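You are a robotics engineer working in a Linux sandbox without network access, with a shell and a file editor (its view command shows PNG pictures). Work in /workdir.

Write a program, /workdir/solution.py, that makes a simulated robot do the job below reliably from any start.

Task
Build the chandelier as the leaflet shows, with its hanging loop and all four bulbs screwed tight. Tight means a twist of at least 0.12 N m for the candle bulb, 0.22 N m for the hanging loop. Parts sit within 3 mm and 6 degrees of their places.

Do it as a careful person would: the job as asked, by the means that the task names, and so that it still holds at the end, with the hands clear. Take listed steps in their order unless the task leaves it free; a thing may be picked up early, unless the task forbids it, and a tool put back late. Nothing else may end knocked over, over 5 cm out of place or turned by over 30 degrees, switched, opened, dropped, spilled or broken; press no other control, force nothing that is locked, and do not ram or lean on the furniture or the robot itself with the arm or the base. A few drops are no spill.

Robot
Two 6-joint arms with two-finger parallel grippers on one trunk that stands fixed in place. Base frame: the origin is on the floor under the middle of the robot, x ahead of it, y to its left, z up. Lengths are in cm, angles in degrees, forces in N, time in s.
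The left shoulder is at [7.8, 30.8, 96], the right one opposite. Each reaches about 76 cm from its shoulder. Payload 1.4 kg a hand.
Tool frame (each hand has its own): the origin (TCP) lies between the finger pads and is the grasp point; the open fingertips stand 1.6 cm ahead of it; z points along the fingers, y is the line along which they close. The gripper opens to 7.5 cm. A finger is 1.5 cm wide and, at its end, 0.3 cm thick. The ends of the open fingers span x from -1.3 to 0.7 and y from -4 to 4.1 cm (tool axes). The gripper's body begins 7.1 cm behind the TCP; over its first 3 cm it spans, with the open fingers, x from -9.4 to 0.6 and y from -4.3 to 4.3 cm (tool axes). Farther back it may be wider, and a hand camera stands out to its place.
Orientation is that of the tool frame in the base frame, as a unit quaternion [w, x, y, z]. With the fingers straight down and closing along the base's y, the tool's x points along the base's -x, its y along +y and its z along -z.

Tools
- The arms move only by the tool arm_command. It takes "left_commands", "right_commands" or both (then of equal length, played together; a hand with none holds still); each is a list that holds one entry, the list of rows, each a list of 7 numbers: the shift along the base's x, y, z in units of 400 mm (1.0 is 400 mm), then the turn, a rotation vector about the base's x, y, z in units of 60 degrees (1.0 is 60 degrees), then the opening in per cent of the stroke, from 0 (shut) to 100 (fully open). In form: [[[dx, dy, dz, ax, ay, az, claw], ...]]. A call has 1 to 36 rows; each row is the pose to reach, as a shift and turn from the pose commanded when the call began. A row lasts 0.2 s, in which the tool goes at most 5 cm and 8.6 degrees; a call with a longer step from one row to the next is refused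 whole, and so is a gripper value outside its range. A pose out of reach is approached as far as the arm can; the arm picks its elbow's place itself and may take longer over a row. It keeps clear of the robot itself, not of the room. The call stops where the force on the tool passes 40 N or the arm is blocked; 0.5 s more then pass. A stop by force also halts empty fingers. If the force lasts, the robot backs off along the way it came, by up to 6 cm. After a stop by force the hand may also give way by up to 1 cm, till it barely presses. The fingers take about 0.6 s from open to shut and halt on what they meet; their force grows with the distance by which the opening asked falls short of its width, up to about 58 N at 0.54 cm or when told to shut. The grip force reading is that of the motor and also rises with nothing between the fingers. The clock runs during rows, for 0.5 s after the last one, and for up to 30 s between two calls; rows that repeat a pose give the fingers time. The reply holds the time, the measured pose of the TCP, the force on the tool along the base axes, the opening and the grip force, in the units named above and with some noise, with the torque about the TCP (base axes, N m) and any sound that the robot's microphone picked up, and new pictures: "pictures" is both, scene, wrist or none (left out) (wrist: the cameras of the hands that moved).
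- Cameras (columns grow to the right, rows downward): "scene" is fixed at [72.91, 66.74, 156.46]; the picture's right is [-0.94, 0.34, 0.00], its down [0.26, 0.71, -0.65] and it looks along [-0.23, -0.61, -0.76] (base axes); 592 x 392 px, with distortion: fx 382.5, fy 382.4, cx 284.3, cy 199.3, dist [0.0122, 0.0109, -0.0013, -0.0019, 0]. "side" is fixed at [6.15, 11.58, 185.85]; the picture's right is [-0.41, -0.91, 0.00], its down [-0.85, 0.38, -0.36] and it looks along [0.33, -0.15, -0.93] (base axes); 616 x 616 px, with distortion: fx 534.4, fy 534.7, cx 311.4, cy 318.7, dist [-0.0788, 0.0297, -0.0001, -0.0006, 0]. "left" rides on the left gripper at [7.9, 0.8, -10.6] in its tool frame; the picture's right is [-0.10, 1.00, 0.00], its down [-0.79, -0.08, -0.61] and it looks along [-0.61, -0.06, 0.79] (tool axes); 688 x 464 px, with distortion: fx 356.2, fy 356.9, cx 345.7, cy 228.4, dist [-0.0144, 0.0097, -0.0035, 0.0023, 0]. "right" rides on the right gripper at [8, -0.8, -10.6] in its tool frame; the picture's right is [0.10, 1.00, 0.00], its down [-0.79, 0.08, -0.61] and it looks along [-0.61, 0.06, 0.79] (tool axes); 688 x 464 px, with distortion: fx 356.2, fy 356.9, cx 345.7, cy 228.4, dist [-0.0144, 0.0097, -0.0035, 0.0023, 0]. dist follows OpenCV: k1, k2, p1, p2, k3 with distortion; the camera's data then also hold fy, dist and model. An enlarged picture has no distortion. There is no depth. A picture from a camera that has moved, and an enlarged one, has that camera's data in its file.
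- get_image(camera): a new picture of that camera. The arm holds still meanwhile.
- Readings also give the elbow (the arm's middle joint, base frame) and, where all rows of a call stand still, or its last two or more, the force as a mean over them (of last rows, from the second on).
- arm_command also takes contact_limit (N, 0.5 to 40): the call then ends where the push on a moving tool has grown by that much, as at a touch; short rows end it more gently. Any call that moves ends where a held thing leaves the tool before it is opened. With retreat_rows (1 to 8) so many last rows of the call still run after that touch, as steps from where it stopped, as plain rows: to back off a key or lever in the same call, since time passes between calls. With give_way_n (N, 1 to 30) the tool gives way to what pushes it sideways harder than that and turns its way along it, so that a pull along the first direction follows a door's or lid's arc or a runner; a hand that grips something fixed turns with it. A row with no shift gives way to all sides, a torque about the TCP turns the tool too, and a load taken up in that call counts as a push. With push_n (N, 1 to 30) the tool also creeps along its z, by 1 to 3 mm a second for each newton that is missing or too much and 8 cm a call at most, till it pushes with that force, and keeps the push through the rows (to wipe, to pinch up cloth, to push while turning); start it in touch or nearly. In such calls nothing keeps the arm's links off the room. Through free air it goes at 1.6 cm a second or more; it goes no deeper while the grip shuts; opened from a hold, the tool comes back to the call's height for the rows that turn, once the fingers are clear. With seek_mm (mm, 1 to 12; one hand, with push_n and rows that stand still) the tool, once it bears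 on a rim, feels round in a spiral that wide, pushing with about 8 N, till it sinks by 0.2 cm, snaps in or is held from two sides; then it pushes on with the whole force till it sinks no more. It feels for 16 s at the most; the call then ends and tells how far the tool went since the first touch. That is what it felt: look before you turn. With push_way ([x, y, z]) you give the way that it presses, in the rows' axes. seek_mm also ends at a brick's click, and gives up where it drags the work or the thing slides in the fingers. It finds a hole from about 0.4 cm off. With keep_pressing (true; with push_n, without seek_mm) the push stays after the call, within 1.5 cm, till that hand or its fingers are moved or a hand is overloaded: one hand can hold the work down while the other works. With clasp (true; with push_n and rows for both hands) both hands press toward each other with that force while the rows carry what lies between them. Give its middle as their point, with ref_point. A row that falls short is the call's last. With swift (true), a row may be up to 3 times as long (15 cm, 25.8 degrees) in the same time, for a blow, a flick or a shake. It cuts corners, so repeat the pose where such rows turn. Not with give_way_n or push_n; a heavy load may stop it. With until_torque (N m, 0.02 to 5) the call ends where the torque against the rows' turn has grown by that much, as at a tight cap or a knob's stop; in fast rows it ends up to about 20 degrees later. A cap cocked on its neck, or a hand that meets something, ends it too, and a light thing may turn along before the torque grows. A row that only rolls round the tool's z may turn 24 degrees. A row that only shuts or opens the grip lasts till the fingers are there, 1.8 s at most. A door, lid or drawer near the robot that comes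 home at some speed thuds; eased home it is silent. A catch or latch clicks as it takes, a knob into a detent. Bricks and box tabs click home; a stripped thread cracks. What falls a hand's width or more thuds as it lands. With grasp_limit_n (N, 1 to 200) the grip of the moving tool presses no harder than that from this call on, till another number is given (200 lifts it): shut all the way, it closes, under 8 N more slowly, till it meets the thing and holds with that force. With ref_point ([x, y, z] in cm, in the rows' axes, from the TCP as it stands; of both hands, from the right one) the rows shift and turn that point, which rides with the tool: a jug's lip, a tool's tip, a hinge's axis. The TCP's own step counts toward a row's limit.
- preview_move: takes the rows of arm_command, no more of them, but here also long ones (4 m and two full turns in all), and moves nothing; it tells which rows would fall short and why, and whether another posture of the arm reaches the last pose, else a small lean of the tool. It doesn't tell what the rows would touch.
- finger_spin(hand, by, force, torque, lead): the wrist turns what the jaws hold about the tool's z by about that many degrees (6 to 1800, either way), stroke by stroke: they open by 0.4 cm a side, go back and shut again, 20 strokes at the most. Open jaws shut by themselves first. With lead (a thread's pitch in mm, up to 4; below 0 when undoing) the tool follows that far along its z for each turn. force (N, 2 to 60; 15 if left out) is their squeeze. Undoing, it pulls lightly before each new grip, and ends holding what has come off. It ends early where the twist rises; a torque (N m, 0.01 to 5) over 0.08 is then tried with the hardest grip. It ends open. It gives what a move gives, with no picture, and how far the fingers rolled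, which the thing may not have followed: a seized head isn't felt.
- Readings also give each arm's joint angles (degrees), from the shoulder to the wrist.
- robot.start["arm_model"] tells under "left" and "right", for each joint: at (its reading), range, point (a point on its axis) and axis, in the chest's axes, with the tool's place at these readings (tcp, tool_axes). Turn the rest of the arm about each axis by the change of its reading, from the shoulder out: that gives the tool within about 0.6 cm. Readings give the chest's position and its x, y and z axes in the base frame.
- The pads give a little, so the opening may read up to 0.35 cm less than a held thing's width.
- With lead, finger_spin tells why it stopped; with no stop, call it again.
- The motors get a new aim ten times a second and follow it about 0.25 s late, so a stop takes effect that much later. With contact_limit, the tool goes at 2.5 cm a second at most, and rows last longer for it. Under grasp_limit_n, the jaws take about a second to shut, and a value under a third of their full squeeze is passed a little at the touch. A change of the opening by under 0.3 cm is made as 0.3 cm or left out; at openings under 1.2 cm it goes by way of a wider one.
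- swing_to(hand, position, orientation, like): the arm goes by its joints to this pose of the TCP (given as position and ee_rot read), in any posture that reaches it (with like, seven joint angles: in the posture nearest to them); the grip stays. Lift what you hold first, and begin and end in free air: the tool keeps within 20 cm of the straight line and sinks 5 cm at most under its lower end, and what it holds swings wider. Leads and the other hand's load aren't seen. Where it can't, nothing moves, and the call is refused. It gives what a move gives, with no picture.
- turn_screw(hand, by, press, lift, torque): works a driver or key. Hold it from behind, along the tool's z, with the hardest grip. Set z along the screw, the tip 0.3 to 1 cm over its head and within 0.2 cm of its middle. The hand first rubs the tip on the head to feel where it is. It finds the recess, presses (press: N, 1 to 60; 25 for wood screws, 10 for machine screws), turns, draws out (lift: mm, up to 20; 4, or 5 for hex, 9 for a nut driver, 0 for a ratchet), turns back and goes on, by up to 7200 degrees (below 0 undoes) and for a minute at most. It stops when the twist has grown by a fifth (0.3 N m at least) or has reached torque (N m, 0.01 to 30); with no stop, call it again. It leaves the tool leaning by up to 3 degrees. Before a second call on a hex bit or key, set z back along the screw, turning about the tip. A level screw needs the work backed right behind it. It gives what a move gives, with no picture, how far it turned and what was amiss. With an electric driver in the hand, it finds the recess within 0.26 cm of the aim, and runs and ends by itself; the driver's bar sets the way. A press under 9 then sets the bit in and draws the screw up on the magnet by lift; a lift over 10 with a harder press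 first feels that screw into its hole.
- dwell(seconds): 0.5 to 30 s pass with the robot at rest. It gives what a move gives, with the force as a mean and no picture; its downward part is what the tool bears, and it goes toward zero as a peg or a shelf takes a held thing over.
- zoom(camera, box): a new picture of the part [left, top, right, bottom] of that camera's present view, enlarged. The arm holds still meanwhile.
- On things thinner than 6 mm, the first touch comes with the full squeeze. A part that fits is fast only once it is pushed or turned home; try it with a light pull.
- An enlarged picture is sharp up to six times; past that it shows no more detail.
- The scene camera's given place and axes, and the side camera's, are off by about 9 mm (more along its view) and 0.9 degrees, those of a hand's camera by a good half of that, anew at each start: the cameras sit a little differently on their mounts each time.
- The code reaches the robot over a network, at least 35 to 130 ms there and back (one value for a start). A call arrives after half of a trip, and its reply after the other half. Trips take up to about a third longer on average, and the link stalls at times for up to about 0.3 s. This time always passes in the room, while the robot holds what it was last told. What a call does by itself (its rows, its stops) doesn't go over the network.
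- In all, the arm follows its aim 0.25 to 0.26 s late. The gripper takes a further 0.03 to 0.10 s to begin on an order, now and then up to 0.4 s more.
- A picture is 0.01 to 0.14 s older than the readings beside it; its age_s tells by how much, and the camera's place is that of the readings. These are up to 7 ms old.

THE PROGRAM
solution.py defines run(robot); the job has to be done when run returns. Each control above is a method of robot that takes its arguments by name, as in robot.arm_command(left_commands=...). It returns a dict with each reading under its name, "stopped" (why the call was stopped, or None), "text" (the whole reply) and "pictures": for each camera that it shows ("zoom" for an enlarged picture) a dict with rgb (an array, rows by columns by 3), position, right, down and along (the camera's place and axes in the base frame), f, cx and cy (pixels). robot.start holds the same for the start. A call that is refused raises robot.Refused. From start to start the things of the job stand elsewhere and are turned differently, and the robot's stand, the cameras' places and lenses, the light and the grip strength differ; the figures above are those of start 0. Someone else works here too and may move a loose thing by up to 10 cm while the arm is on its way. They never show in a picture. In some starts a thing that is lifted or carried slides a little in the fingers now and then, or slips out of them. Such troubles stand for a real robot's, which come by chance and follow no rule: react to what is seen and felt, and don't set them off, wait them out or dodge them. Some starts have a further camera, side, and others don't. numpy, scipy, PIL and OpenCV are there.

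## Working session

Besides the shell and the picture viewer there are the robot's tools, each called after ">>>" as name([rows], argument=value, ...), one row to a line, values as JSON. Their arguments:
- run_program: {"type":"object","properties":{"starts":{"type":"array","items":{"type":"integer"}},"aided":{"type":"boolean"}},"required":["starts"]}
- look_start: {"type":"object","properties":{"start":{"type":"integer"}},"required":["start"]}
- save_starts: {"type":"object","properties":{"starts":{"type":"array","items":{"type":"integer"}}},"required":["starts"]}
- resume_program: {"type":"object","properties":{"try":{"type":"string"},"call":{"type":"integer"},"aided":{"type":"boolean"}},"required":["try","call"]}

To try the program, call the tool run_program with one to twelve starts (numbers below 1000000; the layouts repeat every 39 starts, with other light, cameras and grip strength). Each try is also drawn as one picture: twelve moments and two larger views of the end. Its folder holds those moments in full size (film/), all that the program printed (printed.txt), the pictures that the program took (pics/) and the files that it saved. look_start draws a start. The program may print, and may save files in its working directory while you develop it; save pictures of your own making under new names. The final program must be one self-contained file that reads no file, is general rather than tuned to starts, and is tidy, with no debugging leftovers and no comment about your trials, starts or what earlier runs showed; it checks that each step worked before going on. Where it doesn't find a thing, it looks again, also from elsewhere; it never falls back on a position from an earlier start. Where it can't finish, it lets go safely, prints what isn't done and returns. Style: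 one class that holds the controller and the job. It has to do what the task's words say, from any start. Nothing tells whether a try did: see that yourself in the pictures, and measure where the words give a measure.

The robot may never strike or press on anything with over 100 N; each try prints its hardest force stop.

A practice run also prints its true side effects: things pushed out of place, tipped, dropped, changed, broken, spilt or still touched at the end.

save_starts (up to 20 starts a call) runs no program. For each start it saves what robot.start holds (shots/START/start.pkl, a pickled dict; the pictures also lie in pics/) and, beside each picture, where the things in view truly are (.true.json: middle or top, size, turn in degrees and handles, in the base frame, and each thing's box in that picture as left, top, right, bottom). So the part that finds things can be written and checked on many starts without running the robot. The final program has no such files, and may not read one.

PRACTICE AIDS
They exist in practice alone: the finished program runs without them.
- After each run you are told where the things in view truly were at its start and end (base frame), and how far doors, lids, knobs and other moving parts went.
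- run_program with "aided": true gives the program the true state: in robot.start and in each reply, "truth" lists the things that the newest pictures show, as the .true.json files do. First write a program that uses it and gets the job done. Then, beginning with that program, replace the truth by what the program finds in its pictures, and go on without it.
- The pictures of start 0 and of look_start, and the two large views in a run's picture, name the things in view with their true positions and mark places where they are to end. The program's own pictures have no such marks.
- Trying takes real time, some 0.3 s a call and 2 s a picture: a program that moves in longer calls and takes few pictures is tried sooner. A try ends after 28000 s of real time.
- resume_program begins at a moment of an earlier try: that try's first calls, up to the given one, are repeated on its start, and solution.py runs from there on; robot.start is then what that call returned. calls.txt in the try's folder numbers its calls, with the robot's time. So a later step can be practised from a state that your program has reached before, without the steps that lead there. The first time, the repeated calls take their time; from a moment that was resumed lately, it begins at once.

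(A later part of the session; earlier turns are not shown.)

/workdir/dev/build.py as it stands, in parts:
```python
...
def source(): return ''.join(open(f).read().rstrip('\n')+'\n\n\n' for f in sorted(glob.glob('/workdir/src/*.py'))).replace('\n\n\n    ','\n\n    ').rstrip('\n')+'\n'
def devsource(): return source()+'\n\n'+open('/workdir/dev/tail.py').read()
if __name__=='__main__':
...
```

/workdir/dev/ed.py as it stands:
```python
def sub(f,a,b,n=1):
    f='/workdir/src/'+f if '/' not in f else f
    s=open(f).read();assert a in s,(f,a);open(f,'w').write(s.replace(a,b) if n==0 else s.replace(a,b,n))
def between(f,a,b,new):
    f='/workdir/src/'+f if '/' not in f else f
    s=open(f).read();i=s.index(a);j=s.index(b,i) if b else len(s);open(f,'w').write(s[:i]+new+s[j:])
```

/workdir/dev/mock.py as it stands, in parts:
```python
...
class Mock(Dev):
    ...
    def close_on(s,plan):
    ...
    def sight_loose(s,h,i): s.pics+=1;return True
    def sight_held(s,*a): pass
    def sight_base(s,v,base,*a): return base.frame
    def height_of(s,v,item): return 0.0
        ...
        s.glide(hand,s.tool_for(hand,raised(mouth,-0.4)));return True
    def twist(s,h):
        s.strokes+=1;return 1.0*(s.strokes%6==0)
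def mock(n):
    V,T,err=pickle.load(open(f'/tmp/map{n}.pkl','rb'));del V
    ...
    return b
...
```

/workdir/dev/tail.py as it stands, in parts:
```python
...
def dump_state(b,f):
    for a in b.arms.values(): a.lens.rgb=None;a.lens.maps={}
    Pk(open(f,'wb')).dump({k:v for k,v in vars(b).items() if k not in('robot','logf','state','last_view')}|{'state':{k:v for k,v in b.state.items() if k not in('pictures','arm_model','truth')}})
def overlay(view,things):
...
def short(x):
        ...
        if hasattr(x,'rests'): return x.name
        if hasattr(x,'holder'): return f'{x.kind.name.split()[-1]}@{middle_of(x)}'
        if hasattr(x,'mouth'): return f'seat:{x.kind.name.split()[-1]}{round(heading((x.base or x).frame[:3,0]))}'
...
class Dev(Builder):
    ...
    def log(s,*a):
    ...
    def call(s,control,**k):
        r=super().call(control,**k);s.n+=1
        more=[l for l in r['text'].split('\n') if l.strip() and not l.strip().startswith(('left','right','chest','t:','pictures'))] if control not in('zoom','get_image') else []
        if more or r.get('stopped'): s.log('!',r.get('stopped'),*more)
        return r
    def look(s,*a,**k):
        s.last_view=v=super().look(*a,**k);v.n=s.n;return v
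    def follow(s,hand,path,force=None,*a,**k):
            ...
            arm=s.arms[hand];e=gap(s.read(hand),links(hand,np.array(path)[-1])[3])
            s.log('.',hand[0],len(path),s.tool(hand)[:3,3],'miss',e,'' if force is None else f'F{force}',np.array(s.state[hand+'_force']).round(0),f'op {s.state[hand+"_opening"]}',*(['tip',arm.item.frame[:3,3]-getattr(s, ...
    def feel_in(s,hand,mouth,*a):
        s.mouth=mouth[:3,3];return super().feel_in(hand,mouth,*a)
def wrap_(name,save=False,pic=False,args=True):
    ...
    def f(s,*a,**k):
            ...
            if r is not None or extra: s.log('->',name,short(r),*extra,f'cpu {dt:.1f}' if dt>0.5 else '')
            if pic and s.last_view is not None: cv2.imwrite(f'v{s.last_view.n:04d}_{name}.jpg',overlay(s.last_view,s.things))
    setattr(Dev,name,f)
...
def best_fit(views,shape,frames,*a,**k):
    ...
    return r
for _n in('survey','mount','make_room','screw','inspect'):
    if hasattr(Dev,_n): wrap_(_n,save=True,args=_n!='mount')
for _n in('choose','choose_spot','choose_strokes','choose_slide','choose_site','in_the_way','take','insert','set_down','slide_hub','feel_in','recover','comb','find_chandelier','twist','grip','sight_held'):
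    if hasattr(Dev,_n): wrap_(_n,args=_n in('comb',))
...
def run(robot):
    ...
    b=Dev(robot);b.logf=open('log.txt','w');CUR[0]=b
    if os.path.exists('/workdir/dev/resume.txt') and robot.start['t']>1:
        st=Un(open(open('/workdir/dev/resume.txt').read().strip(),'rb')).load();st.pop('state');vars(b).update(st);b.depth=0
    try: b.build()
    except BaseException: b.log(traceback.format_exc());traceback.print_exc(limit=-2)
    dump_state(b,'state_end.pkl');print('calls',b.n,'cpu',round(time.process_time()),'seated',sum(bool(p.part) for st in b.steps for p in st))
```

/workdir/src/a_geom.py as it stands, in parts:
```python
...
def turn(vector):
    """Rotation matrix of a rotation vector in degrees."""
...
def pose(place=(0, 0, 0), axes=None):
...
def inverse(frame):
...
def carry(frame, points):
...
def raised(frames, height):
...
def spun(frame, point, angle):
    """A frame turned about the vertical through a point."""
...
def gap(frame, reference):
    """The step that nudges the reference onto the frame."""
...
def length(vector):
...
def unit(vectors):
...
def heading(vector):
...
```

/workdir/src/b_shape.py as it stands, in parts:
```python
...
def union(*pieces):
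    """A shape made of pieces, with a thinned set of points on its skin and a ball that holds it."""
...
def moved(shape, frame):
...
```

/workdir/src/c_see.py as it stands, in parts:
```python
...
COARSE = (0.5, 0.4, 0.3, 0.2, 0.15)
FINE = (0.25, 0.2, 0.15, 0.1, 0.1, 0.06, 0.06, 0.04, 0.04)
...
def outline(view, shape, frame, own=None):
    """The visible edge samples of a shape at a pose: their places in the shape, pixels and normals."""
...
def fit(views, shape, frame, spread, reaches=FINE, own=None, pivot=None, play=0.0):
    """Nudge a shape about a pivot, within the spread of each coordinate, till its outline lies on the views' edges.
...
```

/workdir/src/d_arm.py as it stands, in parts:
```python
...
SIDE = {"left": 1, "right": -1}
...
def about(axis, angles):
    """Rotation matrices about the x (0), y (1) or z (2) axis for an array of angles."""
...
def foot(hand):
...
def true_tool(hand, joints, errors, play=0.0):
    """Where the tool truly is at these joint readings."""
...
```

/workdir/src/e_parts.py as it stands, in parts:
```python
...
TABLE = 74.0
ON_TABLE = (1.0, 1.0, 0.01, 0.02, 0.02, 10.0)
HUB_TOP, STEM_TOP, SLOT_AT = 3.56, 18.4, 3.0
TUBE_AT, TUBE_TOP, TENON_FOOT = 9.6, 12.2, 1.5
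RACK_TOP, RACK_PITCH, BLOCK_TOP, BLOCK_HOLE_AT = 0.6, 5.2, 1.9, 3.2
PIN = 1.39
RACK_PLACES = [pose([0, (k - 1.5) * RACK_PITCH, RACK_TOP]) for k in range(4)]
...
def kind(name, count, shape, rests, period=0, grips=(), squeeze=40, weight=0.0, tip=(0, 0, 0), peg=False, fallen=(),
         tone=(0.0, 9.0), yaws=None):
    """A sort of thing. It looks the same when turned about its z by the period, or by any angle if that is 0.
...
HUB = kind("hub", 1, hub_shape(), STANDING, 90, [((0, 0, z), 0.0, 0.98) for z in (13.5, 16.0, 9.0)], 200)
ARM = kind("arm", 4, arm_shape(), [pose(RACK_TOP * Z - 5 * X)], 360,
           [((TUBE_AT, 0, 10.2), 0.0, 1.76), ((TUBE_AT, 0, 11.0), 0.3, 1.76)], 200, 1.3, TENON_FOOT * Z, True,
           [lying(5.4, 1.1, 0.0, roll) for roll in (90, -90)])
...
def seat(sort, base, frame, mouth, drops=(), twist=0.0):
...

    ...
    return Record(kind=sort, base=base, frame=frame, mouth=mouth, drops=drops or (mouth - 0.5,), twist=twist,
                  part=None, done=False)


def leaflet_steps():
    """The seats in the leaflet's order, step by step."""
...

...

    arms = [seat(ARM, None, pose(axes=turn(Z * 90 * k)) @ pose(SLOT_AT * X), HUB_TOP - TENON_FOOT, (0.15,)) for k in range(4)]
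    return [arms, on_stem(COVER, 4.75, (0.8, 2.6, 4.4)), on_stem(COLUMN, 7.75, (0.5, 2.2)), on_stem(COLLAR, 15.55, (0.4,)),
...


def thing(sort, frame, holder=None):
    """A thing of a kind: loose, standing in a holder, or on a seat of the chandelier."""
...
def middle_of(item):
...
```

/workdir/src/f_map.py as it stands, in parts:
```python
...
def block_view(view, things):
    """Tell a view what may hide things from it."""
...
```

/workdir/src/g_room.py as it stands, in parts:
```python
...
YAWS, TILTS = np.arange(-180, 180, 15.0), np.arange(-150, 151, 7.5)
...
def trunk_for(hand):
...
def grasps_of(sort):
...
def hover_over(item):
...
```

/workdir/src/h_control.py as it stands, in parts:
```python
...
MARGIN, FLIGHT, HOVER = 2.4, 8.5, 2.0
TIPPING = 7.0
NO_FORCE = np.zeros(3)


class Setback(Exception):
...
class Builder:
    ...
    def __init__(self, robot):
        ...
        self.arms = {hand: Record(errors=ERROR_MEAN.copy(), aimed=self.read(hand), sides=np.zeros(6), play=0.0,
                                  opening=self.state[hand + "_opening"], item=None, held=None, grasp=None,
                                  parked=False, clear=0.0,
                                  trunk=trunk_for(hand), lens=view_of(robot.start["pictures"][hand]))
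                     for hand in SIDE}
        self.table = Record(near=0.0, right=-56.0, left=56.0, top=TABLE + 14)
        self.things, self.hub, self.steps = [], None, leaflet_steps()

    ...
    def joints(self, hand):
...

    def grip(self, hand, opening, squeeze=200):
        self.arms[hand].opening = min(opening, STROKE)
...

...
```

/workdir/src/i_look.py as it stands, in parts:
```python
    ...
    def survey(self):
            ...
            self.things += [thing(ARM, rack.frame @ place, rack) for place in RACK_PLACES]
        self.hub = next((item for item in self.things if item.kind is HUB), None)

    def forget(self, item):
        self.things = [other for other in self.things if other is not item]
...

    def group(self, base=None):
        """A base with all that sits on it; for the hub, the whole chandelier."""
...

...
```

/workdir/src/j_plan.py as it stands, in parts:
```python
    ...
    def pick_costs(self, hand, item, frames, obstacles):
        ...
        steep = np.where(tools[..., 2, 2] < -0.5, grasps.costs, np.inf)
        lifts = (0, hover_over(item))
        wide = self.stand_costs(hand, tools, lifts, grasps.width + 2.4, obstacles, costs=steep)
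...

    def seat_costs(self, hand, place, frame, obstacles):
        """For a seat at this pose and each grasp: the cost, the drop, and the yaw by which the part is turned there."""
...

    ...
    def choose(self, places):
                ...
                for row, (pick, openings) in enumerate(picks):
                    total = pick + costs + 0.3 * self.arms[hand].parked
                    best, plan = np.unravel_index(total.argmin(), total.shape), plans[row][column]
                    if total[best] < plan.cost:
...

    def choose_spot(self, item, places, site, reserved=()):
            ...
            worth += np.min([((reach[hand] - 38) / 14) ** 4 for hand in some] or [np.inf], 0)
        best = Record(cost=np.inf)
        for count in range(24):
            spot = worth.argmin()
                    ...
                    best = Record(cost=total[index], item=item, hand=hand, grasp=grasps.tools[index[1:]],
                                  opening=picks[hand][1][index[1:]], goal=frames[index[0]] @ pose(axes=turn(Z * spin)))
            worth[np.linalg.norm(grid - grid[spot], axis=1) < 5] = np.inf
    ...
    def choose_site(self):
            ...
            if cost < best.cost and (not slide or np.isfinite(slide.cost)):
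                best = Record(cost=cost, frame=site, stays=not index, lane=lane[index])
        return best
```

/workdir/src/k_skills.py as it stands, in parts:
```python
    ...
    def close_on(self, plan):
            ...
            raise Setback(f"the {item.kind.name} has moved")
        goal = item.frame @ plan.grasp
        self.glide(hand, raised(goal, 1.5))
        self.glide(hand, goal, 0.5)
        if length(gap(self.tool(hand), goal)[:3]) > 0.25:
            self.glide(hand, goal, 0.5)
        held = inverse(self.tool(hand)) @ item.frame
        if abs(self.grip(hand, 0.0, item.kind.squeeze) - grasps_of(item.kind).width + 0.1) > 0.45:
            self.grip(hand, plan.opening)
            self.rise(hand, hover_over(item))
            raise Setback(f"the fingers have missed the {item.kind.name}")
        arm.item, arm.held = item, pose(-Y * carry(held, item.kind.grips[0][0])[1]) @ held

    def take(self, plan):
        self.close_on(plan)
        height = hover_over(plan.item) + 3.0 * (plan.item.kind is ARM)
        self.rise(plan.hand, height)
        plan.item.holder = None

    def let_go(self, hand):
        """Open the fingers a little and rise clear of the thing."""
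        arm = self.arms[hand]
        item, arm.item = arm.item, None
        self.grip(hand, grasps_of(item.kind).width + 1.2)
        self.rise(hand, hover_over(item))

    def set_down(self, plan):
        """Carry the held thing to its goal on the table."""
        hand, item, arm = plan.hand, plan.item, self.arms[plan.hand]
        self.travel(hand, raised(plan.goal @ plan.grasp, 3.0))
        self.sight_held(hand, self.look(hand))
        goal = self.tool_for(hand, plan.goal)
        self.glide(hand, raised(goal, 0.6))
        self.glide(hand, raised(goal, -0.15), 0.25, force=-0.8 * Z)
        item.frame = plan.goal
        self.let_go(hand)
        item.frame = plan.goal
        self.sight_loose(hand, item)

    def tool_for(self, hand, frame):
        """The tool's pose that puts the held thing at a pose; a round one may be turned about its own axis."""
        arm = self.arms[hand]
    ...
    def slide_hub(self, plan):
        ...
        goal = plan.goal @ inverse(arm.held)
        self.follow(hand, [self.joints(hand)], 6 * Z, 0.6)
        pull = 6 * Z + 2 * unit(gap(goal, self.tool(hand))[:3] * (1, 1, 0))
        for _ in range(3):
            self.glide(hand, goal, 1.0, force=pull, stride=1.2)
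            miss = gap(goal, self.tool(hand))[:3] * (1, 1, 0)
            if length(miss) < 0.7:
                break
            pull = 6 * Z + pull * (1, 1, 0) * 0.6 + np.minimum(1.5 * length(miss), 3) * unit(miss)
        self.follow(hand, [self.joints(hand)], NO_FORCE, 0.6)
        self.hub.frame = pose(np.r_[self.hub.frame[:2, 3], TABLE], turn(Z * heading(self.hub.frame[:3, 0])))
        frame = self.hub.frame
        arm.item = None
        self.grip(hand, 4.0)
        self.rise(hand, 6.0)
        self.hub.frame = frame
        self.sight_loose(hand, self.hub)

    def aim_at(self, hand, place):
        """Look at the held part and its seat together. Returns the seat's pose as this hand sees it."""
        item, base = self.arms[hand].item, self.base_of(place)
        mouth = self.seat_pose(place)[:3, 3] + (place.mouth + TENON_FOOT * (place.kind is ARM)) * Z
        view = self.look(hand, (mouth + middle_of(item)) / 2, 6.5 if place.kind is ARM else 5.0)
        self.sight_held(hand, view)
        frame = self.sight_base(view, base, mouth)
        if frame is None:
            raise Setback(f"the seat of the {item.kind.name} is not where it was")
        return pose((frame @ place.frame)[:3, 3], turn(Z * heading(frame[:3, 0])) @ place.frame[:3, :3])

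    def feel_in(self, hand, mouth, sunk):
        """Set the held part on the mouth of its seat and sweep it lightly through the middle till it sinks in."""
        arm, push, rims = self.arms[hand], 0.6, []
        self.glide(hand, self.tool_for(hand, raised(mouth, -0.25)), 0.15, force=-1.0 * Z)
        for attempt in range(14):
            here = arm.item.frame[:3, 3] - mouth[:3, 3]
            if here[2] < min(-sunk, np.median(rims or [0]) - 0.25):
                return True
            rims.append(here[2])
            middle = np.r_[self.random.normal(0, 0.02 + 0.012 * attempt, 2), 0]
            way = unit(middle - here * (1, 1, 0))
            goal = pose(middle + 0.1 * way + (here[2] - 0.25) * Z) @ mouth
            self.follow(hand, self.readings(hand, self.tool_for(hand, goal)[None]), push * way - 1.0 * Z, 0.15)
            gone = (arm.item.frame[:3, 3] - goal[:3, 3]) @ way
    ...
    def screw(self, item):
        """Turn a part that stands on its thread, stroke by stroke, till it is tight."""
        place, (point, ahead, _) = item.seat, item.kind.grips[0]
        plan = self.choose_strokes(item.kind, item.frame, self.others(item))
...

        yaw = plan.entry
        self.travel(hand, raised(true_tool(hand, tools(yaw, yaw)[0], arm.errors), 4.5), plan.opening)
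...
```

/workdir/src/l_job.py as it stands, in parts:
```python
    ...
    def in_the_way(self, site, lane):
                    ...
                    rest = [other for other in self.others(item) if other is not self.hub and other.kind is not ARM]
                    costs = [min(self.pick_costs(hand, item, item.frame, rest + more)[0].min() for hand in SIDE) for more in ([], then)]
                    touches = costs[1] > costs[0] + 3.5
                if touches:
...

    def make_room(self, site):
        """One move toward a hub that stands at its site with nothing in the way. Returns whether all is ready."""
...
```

```bash
cd /workdir && cat > /tmp/p1.py <<'EOF'
import sys; sys.path.insert(0,'/workdir/dev')
from ed import *
# ---- parts
sub('e_parts.py','part=None, done=False)','part=None, tries=0, done=False)')
sub('e_parts.py','HUB_TOP - TENON_FOOT, (0.15,))','HUB_TOP - TENON_FOOT, (0.0,))')
sub('h_control.py','''opening=self.state[hand + "_opening"], item=None, held=None, grasp=None,
                                  parked=False, clear=0.0,
                                  trunk=trunk_for(hand), lens''','''opening=self.state[hand + "_opening"], item=None, held=None, source=None,
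                                  parked=False, clear=0.0, trunk=trunk_for(hand),
                                  lens''')
sub('h_control.py','self.things, self.hub, self.steps = [], None, leaflet_steps()','self.things, self.hub, self.site, self.steps, self.setbacks = [], None, None, leaflet_steps(), 0')
sub('h_control.py','''    def grip(self''','''    def draw_back(self, hand):
        """Rise again to the height from which the hand has come down."""
        height = self.arms[hand].clear - self.tool(hand)[2, 3]
        if height > 0.6:
            self.rise(hand, height)

    def grip(self''')
# ---- looking
between('i_look.py','    def sight_held','    def group','''    def sight_held(self, hand, views):
        """Measure in some views how the hand holds its thing. Returns whether they show it."""
        arm = self.arms[hand]
        grip = np.array(arm.item.kind.grips[0][0], float)
        pivot = carry(arm.held, grip)
        inner = [Record(**{**vars(view), "frame": view.mount}) for view in views]
        for view in inner:
            block_view(view, [])
        for angles, play in (((0, -7, 7), 0.6), ((-40, -28, -16, 0, 16, 28, 40), 1.5)):
            starts = [pose(pivot, turn(Y * angle)) @ pose(-pivot) @ arm.held for angle in angles]
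            held, rating, _ = best_fit(inner, arm.item.shape, starts, IN_HAND, pivot=grip, play=play)
            if rating > 0.3:
                arm.held, arm.item.frame = held, self.tool(hand) @ held
                return True
        return False

''')
between('i_look.py','    def sight_base',None,'''    def sight_base(self, views, base, point, turns=(0,), play=0.8):
        """Measure in some views where the hub or an arm stands, most closely near a point.

        Returns its pose as these views have it, or None if they show that it is not there."""
        group, back = self.group(base), inverse(base.frame)
        whole = union(*[moved(item.shape, back @ item.frame) for item in group])
        for view in views:
            block_view(view, [item for item in self.things if not any(item is member for member in group)])
        frame, pivot, share = base.frame, carry(back, point), outline(views[0], whole, base.frame).share
        if share > 0.12:
            starts = [spun(frame, point, angle) for angle in turns]
            frame, rating, _ = best_fit(views, whole, starts, (0.6, 0.6, 0.15, 0.3, 0.3, 2.0), COARSE[2:] + FINE[3:],
                                        pivot=pivot, play=play * (share > 0.25))
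            if rating < 0.33:
                return None
            level = pose(np.r_[carry(frame, pivot)[:2], point[2]], turn(Z * heading(frame[:3, 0]))) @ pose(-pivot)
            for item in group:
                item.frame = level @ back @ item.frame
        for view in views:
            block_view(view, self.things)
        return fit(views, base.shape, frame, (0.06, 0.06, 0.04, 0.05, 0.05, 0.3), FINE[3:], base, pivot)

    def find_chandelier(self):
        """Look for the chandelier where it has got to, and then for each of its arms."""
        for play in (3.0, 6.0, 11.0, 11.0):
            view = self.look_at(self.hub.frame[:3, 3] + 4 * Z, 34)
            if view and self.sight_base([view], self.hub, self.hub.frame[:3, 3], np.arange(-45, 45, 5), play) is not None:
                for place in (place for place in self.steps[0] if place.part):
                    self.sight_base([view], place.part, middle_of(place.part))
                return
        raise Setback("the chandelier is not where it stood")

    def height_of(self, view, item):
        """How far above its seat a view shows a part; None if it does not show it there."""
        place, base = item.seat, self.base_of(item.seat)
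        item.seat = None
        frame = self.sight_base([view], base, middle_of(item))
        item.seat = place
        if frame is None:
            return None
        seated = pose((frame @ place.frame)[:3, 3], item.frame[:3, :3])
        starts = [raised(seated, lift) for lift in np.arange(0, min(place.mouth, 5.0), 0.5)]
        spread = (0.06, 0.06, 0.5, 1.0, 1.0, 2.0 if place.kind is ARM else 15.0)
        found, rating, share = best_fit([view], item.shape, starts, spread, FINE, item, pivot=np.zeros(3))
        if rating < 0.3 or share < 0.15:
            return None
        axes = turn(Z * heading(found[:3, 0]))
        item.frame = pose(self.seat_pose(place)[:3, 3] + found[:3, 3] - seated[:3, 3], axes)
        return found[2, 3] - seated[2, 3]

    def inspect(self, item, expected=0.0):
        """How far above its seat a part is. Unless the first look shows what is expected, more are taken."""
        heights = []
        for attempt in range(4):
            hand = min(SIDE, key=lambda hand: self.arms[hand].parked)
            view = self.look_at(middle_of(item), 24) if attempt else self.look(hand)
            height = self.height_of(view, item) if view else None
            heights += [] if height is None else [height]
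            if len(heights) > 1 or heights and abs(heights[0] - expected) < 0.2:
                return min(heights, key=lambda height: abs(height - expected))
            if attempt == 1 and not heights:
                self.find_chandelier()
        return heights[0] if heights else None
''')
sub('e_parts.py','HUB_TOP, STEM_TOP, SLOT_AT','IN_HAND = (0.3, 0.1, 0.3, 1.5, 6.0, 2.0)\nHUB_TOP, STEM_TOP, SLOT_AT')
# ---- planning
between('j_plan.py','        lifts = (0, hover_over(item))','    def seat_costs','''        costs, openings = np.full(steep.shape, np.inf), np.zeros(steep.shape)
        for extra, least, penalty in ((2.4, 0.3, 0.0), (1.1, 0.3, 1.0), (0.6, -0.15, 8.0)):
            open_to = np.where(costs > penalty + 1.5, steep + penalty, np.inf)
            if penalty < 2 or costs.min() > penalty:
                these = self.stand_costs(hand, tools, (0, hover_over(item)), grasps.width + extra, obstacles, least, open_to)
                costs, openings = np.minimum(costs, these), np.where(these < costs, grasps.width + extra, openings)
        return costs, openings

''')
sub('j_plan.py','total = pick + costs + 0.3 * self.arms[hand].parked','''total = pick + costs + 0.3 * self.arms[hand].parked
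                    total += self.setbacks * (self.random.uniform(0, 1.5, len(YAWS)) + self.random.uniform())''')
# ---- skills
between('k_skills.py','        goal = item.frame @ plan.grasp','    def tool_for','''        goal = item.frame @ plan.grasp
        self.glide(hand, raised(goal, 1.5))
        self.glide(hand, goal, 0.5)
        if length(gap(self.tool(hand), goal)[:3]) > 0.25:
            self.glide(hand, goal, 0.5)
        if self.tool(hand)[2, 3] > goal[2, 3] + 0.6:
            raise Setback(f"the fingers do not get down beside the {item.kind.name}")
        held = inverse(self.tool(hand)) @ item.frame
        if abs(self.grip(hand, 0.0, item.kind.squeeze) - grasps_of(item.kind).width + 0.1) > 0.45:
            self.grip(hand, plan.opening)
            raise Setback(f"the fingers have missed the {item.kind.name}")
        arm.item, arm.held = item, pose(-Y * carry(held, item.kind.grips[0][0])[1]) @ held

    def take(self, plan):
        """Pick a part up, and note how to put it back."""
        item = plan.item
        self.close_on(plan)
        self.arms[plan.hand].source = Record(**{**vars(plan), "goal": item.frame, "holder": item.holder})
        item.holder = None
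        self.rise(plan.hand, hover_over(item) + 3.0 * (item.kind is ARM))

    def let_go(self, hand, opening=None):
        """Open the fingers a little and rise clear of the thing."""
        arm = self.arms[hand]
        item, arm.item = arm.item, None
        self.grip(hand, opening or grasps_of(item.kind).width + 1.2)
        self.rise(hand, hover_over(item))

    def set_down(self, plan):
        """Carry the held part to its goal on the table or in a holder."""
        hand, item = plan.hand, plan.item
        self.travel(hand, raised(plan.goal @ plan.grasp, 4.0))
        self.sight_held(hand, [self.look(hand)])
        goal = self.tool_for(hand, plan.goal)
        self.glide(hand, raised(goal, 2.0 if plan.holder else 0.6))
        if plan.holder:
            self.rock_down(hand, plan.goal)
        else:
            self.glide(hand, raised(goal, -0.15), 0.25, force=-0.8 * Z)
        item.frame, item.holder = plan.goal, plan.holder
        try:
            self.let_go(hand, min(plan.opening, grasps_of(item.kind).width + 1.2))
        finally:
            item.frame = plan.goal
        self.sight_loose(hand, item)

''')
sub('j_plan.py','''opening=picks[hand][1][index[1:]], goal=frames[index[0]] @ pose(axes=turn(Z * spin)))''','''opening=picks[hand][1][index[1:]], holder=None,
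                                  goal=frames[index[0]] @ pose(axes=turn(Z * spin)))''')
between('k_skills.py','        self.follow(hand, [self.joints(hand)], 6 * Z, 0.6)','    def twist','''        pull = 6 * Z + 2 * unit(gap(goal, self.tool(hand))[:3] * (1, 1, 0))
        try:
            self.follow(hand, [self.joints(hand)], 6 * Z, 0.6)
            for _ in range(3):
                self.glide(hand, goal, 1.0, force=pull, stride=1.2)
                miss = gap(goal, self.tool(hand))[:3] * (1, 1, 0)
                if length(miss) < 0.7:
                    break
                pull = 6 * Z + pull * (1, 1, 0) * 0.6 + np.minimum(1.5 * length(miss), 3) * unit(miss)
        finally:
            arm.item = None
            self.hub.frame = pose(np.r_[self.hub.frame[:2, 3], TABLE], turn(Z * heading(self.hub.frame[:3, 0])))
            self.follow(hand, [self.joints(hand)], NO_FORCE, 0.6)
            self.grip(hand, 4.0)
        self.rise(hand, 6.0)
        self.sight_loose(hand, self.hub)

    def aim_at(self, hand, place):
        """Look at the held part and its seat together. Returns the seat's pose as this hand sees it."""
        item, base = self.arms[hand].item, self.base_of(place)
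        mouth = carry(raised(self.seat_pose(place), place.mouth), place.kind.tip)
        views = [self.look(hand), self.look(hand, (mouth + middle_of(item)) / 2, 6.5 if place.kind is ARM else 5.0)]
        if not self.sight_held(hand, views):
            raise Setback(f"the {item.kind.name} does not sit in the hand as it should")
        frame = self.sight_base(views, base, mouth)
        if frame is None:
            self.site.doubtful = True
            raise Setback(f"the seat of the {item.kind.name} is not where it was")
        return pose((frame @ place.frame)[:3, 3], turn(Z * heading(frame[:3, 0])) @ place.frame[:3, :3])

    def tipped(self, hand, frame, lean, shift):
        """The tool's pose that puts the held part at a pose, leant about its tip by a vector (degrees) and shifted."""
        tip = carry(frame, self.arms[hand].item.kind.tip)
        return pose(tip + shift, turn(np.cross(Z, lean))) @ pose(-tip) @ self.tool_for(hand, frame)

    def tip_from(self, hand, frame):
        """How far the held part's tip is from where it would be with the part at a pose."""
        item = self.arms[hand].item
        return carry(item.frame, item.kind.tip) - carry(frame, item.kind.tip)

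    def feel_in(self, hand, place, attempt):
        """Tip the held part, set it on the mouth of its seat short of the middle, and sweep it on while righting it.

        Its low edge dips in and so leads it to the middle. Returns the seat's pose if the part has sunk in."""
        sort = place.kind
        mouth = raised(self.aim_at(hand, place), place.mouth)
        outward = unit((mouth[:3, 3] - foot(hand)) * (1, 1, 0))
        ways = about(2, np.arange(45, 360, 90)) @ mouth[:3, 0] if sort is ARM else about(2, np.arange(0, 360, 45)) @ outward
        leans = ways * (TIPPING if sort.peg else -TIPPING)
        tools = np.array([self.tipped(hand, mouth, lean, 0.5 * Z) for lean in leans])
        costs = self.stand_costs(hand, tools, [0], grasps_of(sort).width, self.others(self.arms[hand].item), -0.5)
        best = (costs + 3 * np.abs(ways @ outward) + attempt * self.random.uniform(0, 2, len(ways))).argmin()
        way, lean = ways[best], leans[best]
        self.glide(hand, self.tipped(hand, mouth, lean, Z - 0.25 * way), 0.6)
        mouth = raised(self.aim_at(hand, place), place.mouth)
        for _ in range(3):
            self.glide(hand, self.tipped(hand, mouth, lean, 0.5 * Z - 0.25 * way), 0.3)
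            self.glide(hand, self.tipped(hand, mouth, lean, -0.2 * Z - 0.25 * way), 0.2, force=-1.2 * Z)
            touch = self.tip_from(hand, mouth)
            if abs(touch @ np.cross(Z, way)) < 0.15 and abs(touch @ way + 0.25) < 0.2:
                break
        leant, ahead, depth, push = (np.interp(range(16), (0, 5, 12, 15), values) for values in SWEEP)
        tools = np.array([self.tipped(hand, mouth, a * lean, b * way - c * Z) for a, b, c in zip(leant, ahead, depth)])
        self.follow(hand, self.readings(hand, tools), push[:, None] * way - 1.2 * Z)
        end = self.tip_from(hand, mouth)
        if end[2] < max(touch[2] - 0.3, -0.45) and length(end[:2]) < 0.45:
            return pose(end * (1, 1, 0) - place.mouth * Z) @ mouth
        return None

    def rock_down(self, hand, frame):
        """Press the held part down to a pose, rocking it less and less so that it does not bind."""
        height = self.tip_from(hand, frame)[2]
        shares = np.linspace(1, 0, 20)
        leans = about(2, 1080 * shares) @ X * 2.0 * np.minimum(2 * shares, 1)[:, None]
        tools = [self.tipped(hand, frame, lean, height * max(2 * share - 1, 0) * Z) for lean, share in zip(leans, shares)]
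        self.follow(hand, self.readings(hand, np.array(tools)), -2.5 * Z)

    def insert(self, plan):
        """Bring the held part to its seat and let it go there."""
        hand, place, item = plan.hand, plan.seat, plan.item
        turned = pose(axes=turn(Z * plan.yaw))
        self.travel(hand, raised(self.seat_pose(place) @ turned @ plan.grasp, place.mouth + HOVER))
        for attempt in range(5):
            frame = self.feel_in(hand, place, attempt)
            if frame is not None:
                break
            self.draw_back(hand)
        else:
            raise Setback(f"the {place.kind.name} does not go onto its seat")
        goal = raised(frame, plan.drop)
        try:
            if not place.twist and place.kind is not ARM:
                self.glide(hand, self.tool_for(hand, goal), 0.8, force=-0.5 * Z)
            if self.tip_from(hand, goal)[2] > 0.4:
                self.rock_down(hand, goal)
            self.follow(hand, [self.joints(hand)], -0.5 * Z, 0.3)
        finally:
            axes = frame[:3, :3] if place.kind is ARM else turn(Z * heading(item.frame[:3, 0]))
            self.let_go(hand)
            item.frame = pose(self.seat_pose(place)[:3, 3] + plan.drop * bool(place.twist) * Z, axes)
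            item.seat, place.part = place, item

''')
sub('h_control.py','TIPPING = 7.0\n','''TIPPING = 7.0
# A sweep into a seat at four moments: the share of the tipping, the way ahead and the depth (cm), and the push (N).
SWEEP = ((1.0, 1.0, 0.0, 0.0), (-0.2, 0.1, 0.05, 0.0), (0.2, 0.3, 0.6, 0.7), (0.3, 1.8, 1.0, 0.0))
''')
between('k_skills.py','        yaw = plan.entry',None,'''        yaw, turned, firm = plan.entry, 0.0, 0
        self.travel(hand, raised(true_tool(hand, tools(yaw, yaw)[0], arm.errors), 4.5), plan.opening)
        if self.height_of(self.look(hand), item) is None and self.setbacks < 2:
            raise Setback(f"the {item.kind.name} does not show on its thread")
        self.glide(hand, true_tool(hand, tools(yaw, yaw)[0], arm.errors), 0.8)
        floor = self.seat_pose(place)[2, 3]
        for _ in range(40):
            start = plan.high
            if item.kind.period:
                askew = (start - heading(item.frame[:3, 0])) % 180
                start -= askew - 20 if 20 < askew < min(160, plan.high - plan.low - 20) else 0
            end = max(plan.low, start - 190) if item.kind.period else plan.low
            self.follow(hand, tools(yaw, start))
            sink = min((start - end) / 360 * PITCH, max(item.frame[2, 3] - floor, 0))
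            try:
                if self.grip(hand, 0.0, 12 + 75 * place.twist) < width - 0.8:
                    raise Setback(f"the fingers have missed the {item.kind.name}")
                stopped = self.follow(hand, tools(start, end, sink), -12 * place.twist * Z, until_torque=0.05 + 1.2 * place.twist)
                twist = self.twist(hand) / np.cos(np.radians(plan.tilt))
                yaw = start - (start - heading(-self.tool(hand)[:3, 0] * (1, 1, 0)) + 20) % 360 + 20
                if stopped:
                    self.follow(hand, [self.joints(hand)], NO_FORCE)
            finally:
                self.grip(hand, plan.opening)
            item.frame = raised(spun(item.frame, item.frame[:3, 3], yaw - start), -sink * (start - yaw) / (start - end))
            turned += start - yaw
            firm = firm + 1 + (twist > 0.12 + 1.5 * place.twist) if stopped and twist > 0.1 + place.twist else 0
            if firm > 1 or turned > 2000:
                break
        self.follow(hand, tools(yaw, plan.entry))
        self.rise(hand, 5.5)
        return firm > 1
''')
sub('k_skills.py','place, (point, ahead, _) = item.seat','place, (point, ahead, width) = item.seat')
sub('k_skills.py','stroke by stroke, till it is tight."""','stroke by stroke. Returns whether it has got tight."""')
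sub('e_parts.py','PIN = 1.39','PIN, PITCH = 1.39, 0.26')
# ---- job
between('l_job.py','    def make_room',None,'''    def make_room(self):
        """One move toward a hub that stands at its site with nothing in the way. Returns whether all is ready."""
        if not self.comb([HUB, ARM], np.array([35.0, 0.0, TABLE])):
            raise Setback("the hub or an arm is not to be found")
        self.hub = next(item for item in self.things if item.kind is HUB)
        site = self.site = self.site if self.site and self.site.start is self.hub.frame else self.choose_site()
        if np.isinf(site.cost):
            raise Setback("there is no room to build the chandelier")
        count = 0 if site.stays else int(length(site.frame[:3, 3] - self.hub.frame[:3, 3]) / 2) + 2
        lane = [thing(HUB, pose(place)) for place in np.linspace(self.hub.frame[:3, 3], site.frame[:3, 3], count)[1:]]
        blocking = self.in_the_way(site.frame, lane)
        if blocking:
            costs = [self.ease(item, self.others(item)) + self.setbacks * self.random.uniform(0, 4) for item, _ in blocking]
            self.set_aside(*blocking[int(np.argmin(costs))], site.frame, lane)
        elif not site.stays:
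            self.slide_hub(self.choose_slide(site.frame))
        return site.stays and not blocking

    def mount(self, step):
        """One move toward a finished step: fetch a part and fit it, or see a fitted one home. Returns whether all is done."""
        sort = step[0].kind
        if self.site.doubtful:
            self.find_chandelier()
            self.site.doubtful = False
        if all(place.done or not place.part for place in step):
            if not any(item.kind is sort and not item.seat for item in self.things):
                if not self.comb([sort], self.hub.frame[:3, 3], True):
                    raise Setback(f"a {sort.name} is not to be found")
            plan = self.choose([place for place in step if not place.part])
            if np.isinf(plan.cost):
                self.set_aside(plan.item, [plan.seat], self.hub.frame)
                return False
            self.take(plan)
            self.insert(plan)
        self.finish(next(place for place in step if place.part and not place.done))
        return all(place.done for place in step)

    def finish(self, place):
        """See that the part on a seat is there and home, and screw it tight if it has a thread."""
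        item, name = place.part, place.kind.name
        height = self.inspect(item, item.frame[2, 3] - self.seat_pose(place)[2, 3])
        if height is None:
            self.forget(item)
            if self.comb([item.kind], middle_of(item), True):
                place.part = None
                raise Setback(f"the {name} has fallen off its seat")
            self.things.append(item)
        self.draw_back(min(SIDE, key=lambda hand: self.arms[hand].parked))
        place.tries += 1
        if place.twist:
            tight = self.screw(item)
            height = self.inspect(item)
            if not tight and (height or 0) > 0.5:
                item.seat = place.part = None
            if not tight or (height or 0) > 0.3 and place.tries < 2:
                raise Setback(f"the {name} is not tight on its seat")
        elif (height or 0) > 0.15 + 0.1 * place.tries and np.isfinite(self.ease(item, self.others(item))):
            item.seat = place.part = None
            raise Setback(f"the {name} has stuck above its place")
        place.done = True

    def recover(self):
        """Get the hands empty and clear: a held part goes back to where it was, and one that has fallen is looked for."""
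        for hand, arm in self.arms.items():
            item = arm.item
            if item and self.grip(hand, 0.0, item.kind.squeeze) < 0.4:
                arm.item = None
                self.forget(item)
            self.draw_back(hand)
            if arm.item:
                self.set_down(arm.source)
            elif item:
                self.comb([item.kind], middle_of(item), True)

    def persist(self, move, moves):
        """Repeat a move till it tells that its work is done, recovering from setbacks. Returns whether it has got there."""
        for _ in range(moves):
            try:
                self.recover()
                done, self.setbacks = move(), 0
                if done:
                    return True
            except Setback as trouble:
                print(f"Setback: {trouble}.")
                self.setbacks += 1
                if self.setbacks > 6:
                    break
        return False

    def leave(self):
        """Put down what is still held and take the hands away."""
        self.recover()
        for hand in SIDE:
            self.park(hand)
        return True

    def build(self):
        going = self.hub or self.persist(self.survey, 3)
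        going = going and (any(place.part for place in self.steps[0]) or self.persist(self.make_room, 24))
        for step in self.steps:
            going = going and (all(place.done for place in step) or self.persist(functools.partial(self.mount, step), 20))
        self.setbacks = 0
        self.persist(self.leave, 4)
        undone = [place.kind.name for step in self.steps for place in step if not place.done]
        print(f"Not fitted: {', '.join(undone)}." if undone else "The chandelier is built.")


def run(robot):
    Builder(robot).build()
''')
sub('l_job.py','''                    costs = [min(self.pick_costs(hand, item, item.frame, rest + more)[0].min() for hand in SIDE) for more in ([], then)]
                    touches = costs[1] > costs[0] + 3.5''','''                    touches = self.ease(item, rest + then) > self.ease(item, rest) + 3.5''')
sub('j_plan.py','    def seat_costs','''    def ease(self, item, obstacles):
        """The cost of the best grasp of a thing by either hand."""
        return min(self.pick_costs(hand, item, item.frame, obstacles)[0].min() for hand in SIDE)

    def seat_costs''')
sub('j_plan.py','''        best = Record(cost=np.inf)
        for _ in range(12):''','''        best = Record(cost=np.inf, start=None)
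        for _ in range(12):''')
sub('j_plan.py','stays=not index, lane=lane[index])','start=hub.frame, stays=not index, doubtful=False)')
sub('i_look.py','''        self.hub = next((item for item in self.things if item.kind is HUB), None)
''','''        self.hub = next((item for item in self.things if item.kind is HUB), None)
        return True
''')
sub('k_skills.py','''        self.rise(hand, 6.0)
        self.sight_loose(hand, self.hub)''','''        self.rise(hand, 6.0)
        self.sight_loose(hand, self.hub)''')
# ---- dev
T='/workdir/dev/tail.py'
sub(T,'''    def feel_in(s,hand,mouth,*a):
        s.mouth=mouth[:3,3];return super().feel_in(hand,mouth,*a)''','''    def tip_from(s,hand,frame):
        r=super().tip_from(hand,frame);s.log('tip',r);return r
    def tipped(s,hand,frame,lean,shift):
        s.mouth=carry(frame,s.arms[hand].item.kind.tip);return super().tipped(hand,frame,lean,shift)''')
sub(T,"""'' if force is None else f'F{force}'""","""'' if force is None else f'F{np.reshape(force,(-1,3))[-1]}'""")
sub(T,"""arm.item.frame[:3,3]-getattr(s,'mouth',np.zeros(3))]""","""carry(arm.item.frame,arm.item.kind.tip)-getattr(s,'mouth',np.zeros(3))]""")
sub(T,"if l.strip() and not","if l.strip() and 'stops so far' not in l and not")
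sub(T,"('survey','mount','make_room','screw','inspect')","('survey','mount','make_room','screw')")
sub(T,"'twist','grip','sight_held'","'twist','grip','sight_held','finish','inspect','rock_down'")
sub(T,"'feel_in','recover',","'feel_in',")
sub(T,"        s.last_view=v=super().look(*a,**k);v.n=s.n;return v","        v=super().look(*a,**k);v.n=s.n;s.last_view=v;s.prev_views=(getattr(s,'prev_views',[])+[v])[-2:];return v")
sub(T,"'robot','logf','state','last_view'","'robot','logf','state','last_view','prev_views'")
sub(T,"overlay(s.last_view,s.things))","np.hstack([cv2.resize(overlay(v,s.things),(688,464)) for v in (s.prev_views if name=='aim_at' else [s.last_view])]))")
sub(T,"    try: b.build()","    import builtins;globals()['print']=lambda *a:(b.log('PRINT',*a),builtins.print(*a))\n    try: b.build()")
sub(T,"'seated',sum(","'MB',__import__('resource').getrusage(0).ru_maxrss//1024,'seated',sum(")
M='/workdir/dev/mock.py'
between(M,'    def look(s','def mock','''    def look(s,*a,**k): s.pics+=1;return 1
    def sight_loose(s,h,i): s.pics+=1;return True
    def sight_held(s,*a): return True
    def sight_base(s,v,base,*a): return base.frame
    def height_of(s,v,item): return item.frame[2,3]-s.seat_pose(item.seat)[2,3]
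    def search(s,*a,**k): pass
    def twist(s,h): return 1.0
    def send(s,hand,tools,**k):
        r=super().send(hand,tools,**k)
        if 'until_torque' in k:
            s.strokes+=1
            if s.strokes%7==0: return 'torque'
''')
EOF
python /tmp/p1.py && cd dev && rm -f resume.txt && (timeout 560 python mock.py 1 9 > /tmp/a.txt 2>&1 & timeout 560 python mock.py 3 13 > /tmp/b.txt 2>&1; wait; cat /tmp/a.txt /tmp/b.txt)
```

```text
Traceback (most recent call last):
  File "<string>", line 2001, in set_aside
  File "<string>", line 2200, in f
  File "<string>", line 2156, in short
AttributeError: 'types.SimpleNamespace' object has no attribute 'kind'
Traceback (most recent call last):
  File "<string>", line 2001, in set_aside
  File "<string>", line 2200, in f
  File "<string>", line 2156, in short
AttributeError: 'types.SimpleNamespace' object has no attribute 'kind'
1 calls 0 t 0 pics 0 cpu 5 seated 0
9 calls 0 t 0 pics 0 cpu 7 seated 0
Traceback (most recent call last):
  File "<string>", line 2001, in set_aside
  File "<string>", line 2200, in f
  File "<string>", line 2156, in short
AttributeError: 'types.SimpleNamespace' object has no attribute 'kind'
Traceback (most recent call last):
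  File "<string>", line 2001, in set_aside
  File "<string>", line 2200, in f
  File "<string>", line 2156, in short
AttributeError: 'types.SimpleNamespace' object has no attribute 'kind'
3 calls 0 t 0 pics 0 cpu 17 seated 0
13 calls 0 t 0 pics 0 cpu 6 seated 0
```

```bash
cd /workdir && cat > /tmp/p2.py <<'EOF'
import sys; sys.path.insert(0,'/workdir/dev')
from ed import *
T='/workdir/dev/tail.py'
sub(T,"if hasattr(x,'holder')","if hasattr(x,'rating')")
sub('k_skills.py','self.site.doubtful','self.seats_in_doubt',0)
sub('l_job.py','self.site.doubtful','self.seats_in_doubt',0)
sub('j_plan.py',', doubtful=False','')
sub('h_control.py','self.things, self.hub, self.site, self.steps, self.setbacks = [], None, None, leaflet_steps(), 0','self.things, self.hub, self.site, self.steps = [], None, None, leaflet_steps()\n        self.setbacks, self.seats_in_doubt = 0, False')
EOF
python /tmp/p2.py && cd dev && (timeout 560 python mock.py 1 9 > /tmp/a.txt 2>&1 & timeout 560 python mock.py 3 13 > /tmp/b.txt 2>&1; wait; cat /tmp/a.txt /tmp/b.txt)
```

```text
The chandelier is built.
1 calls 551 t 1331 pics 141 cpu 64 seated 20
The chandelier is built.
9 calls 568 t 1378 pics 144 cpu 75 seated 20
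The chandelier is built.
3 calls 530 t 1306 pics 138 cpu 84 seated 20
The chandelier is built.
13 calls 550 t 1346 pics 144 cpu 110 seated 20
```

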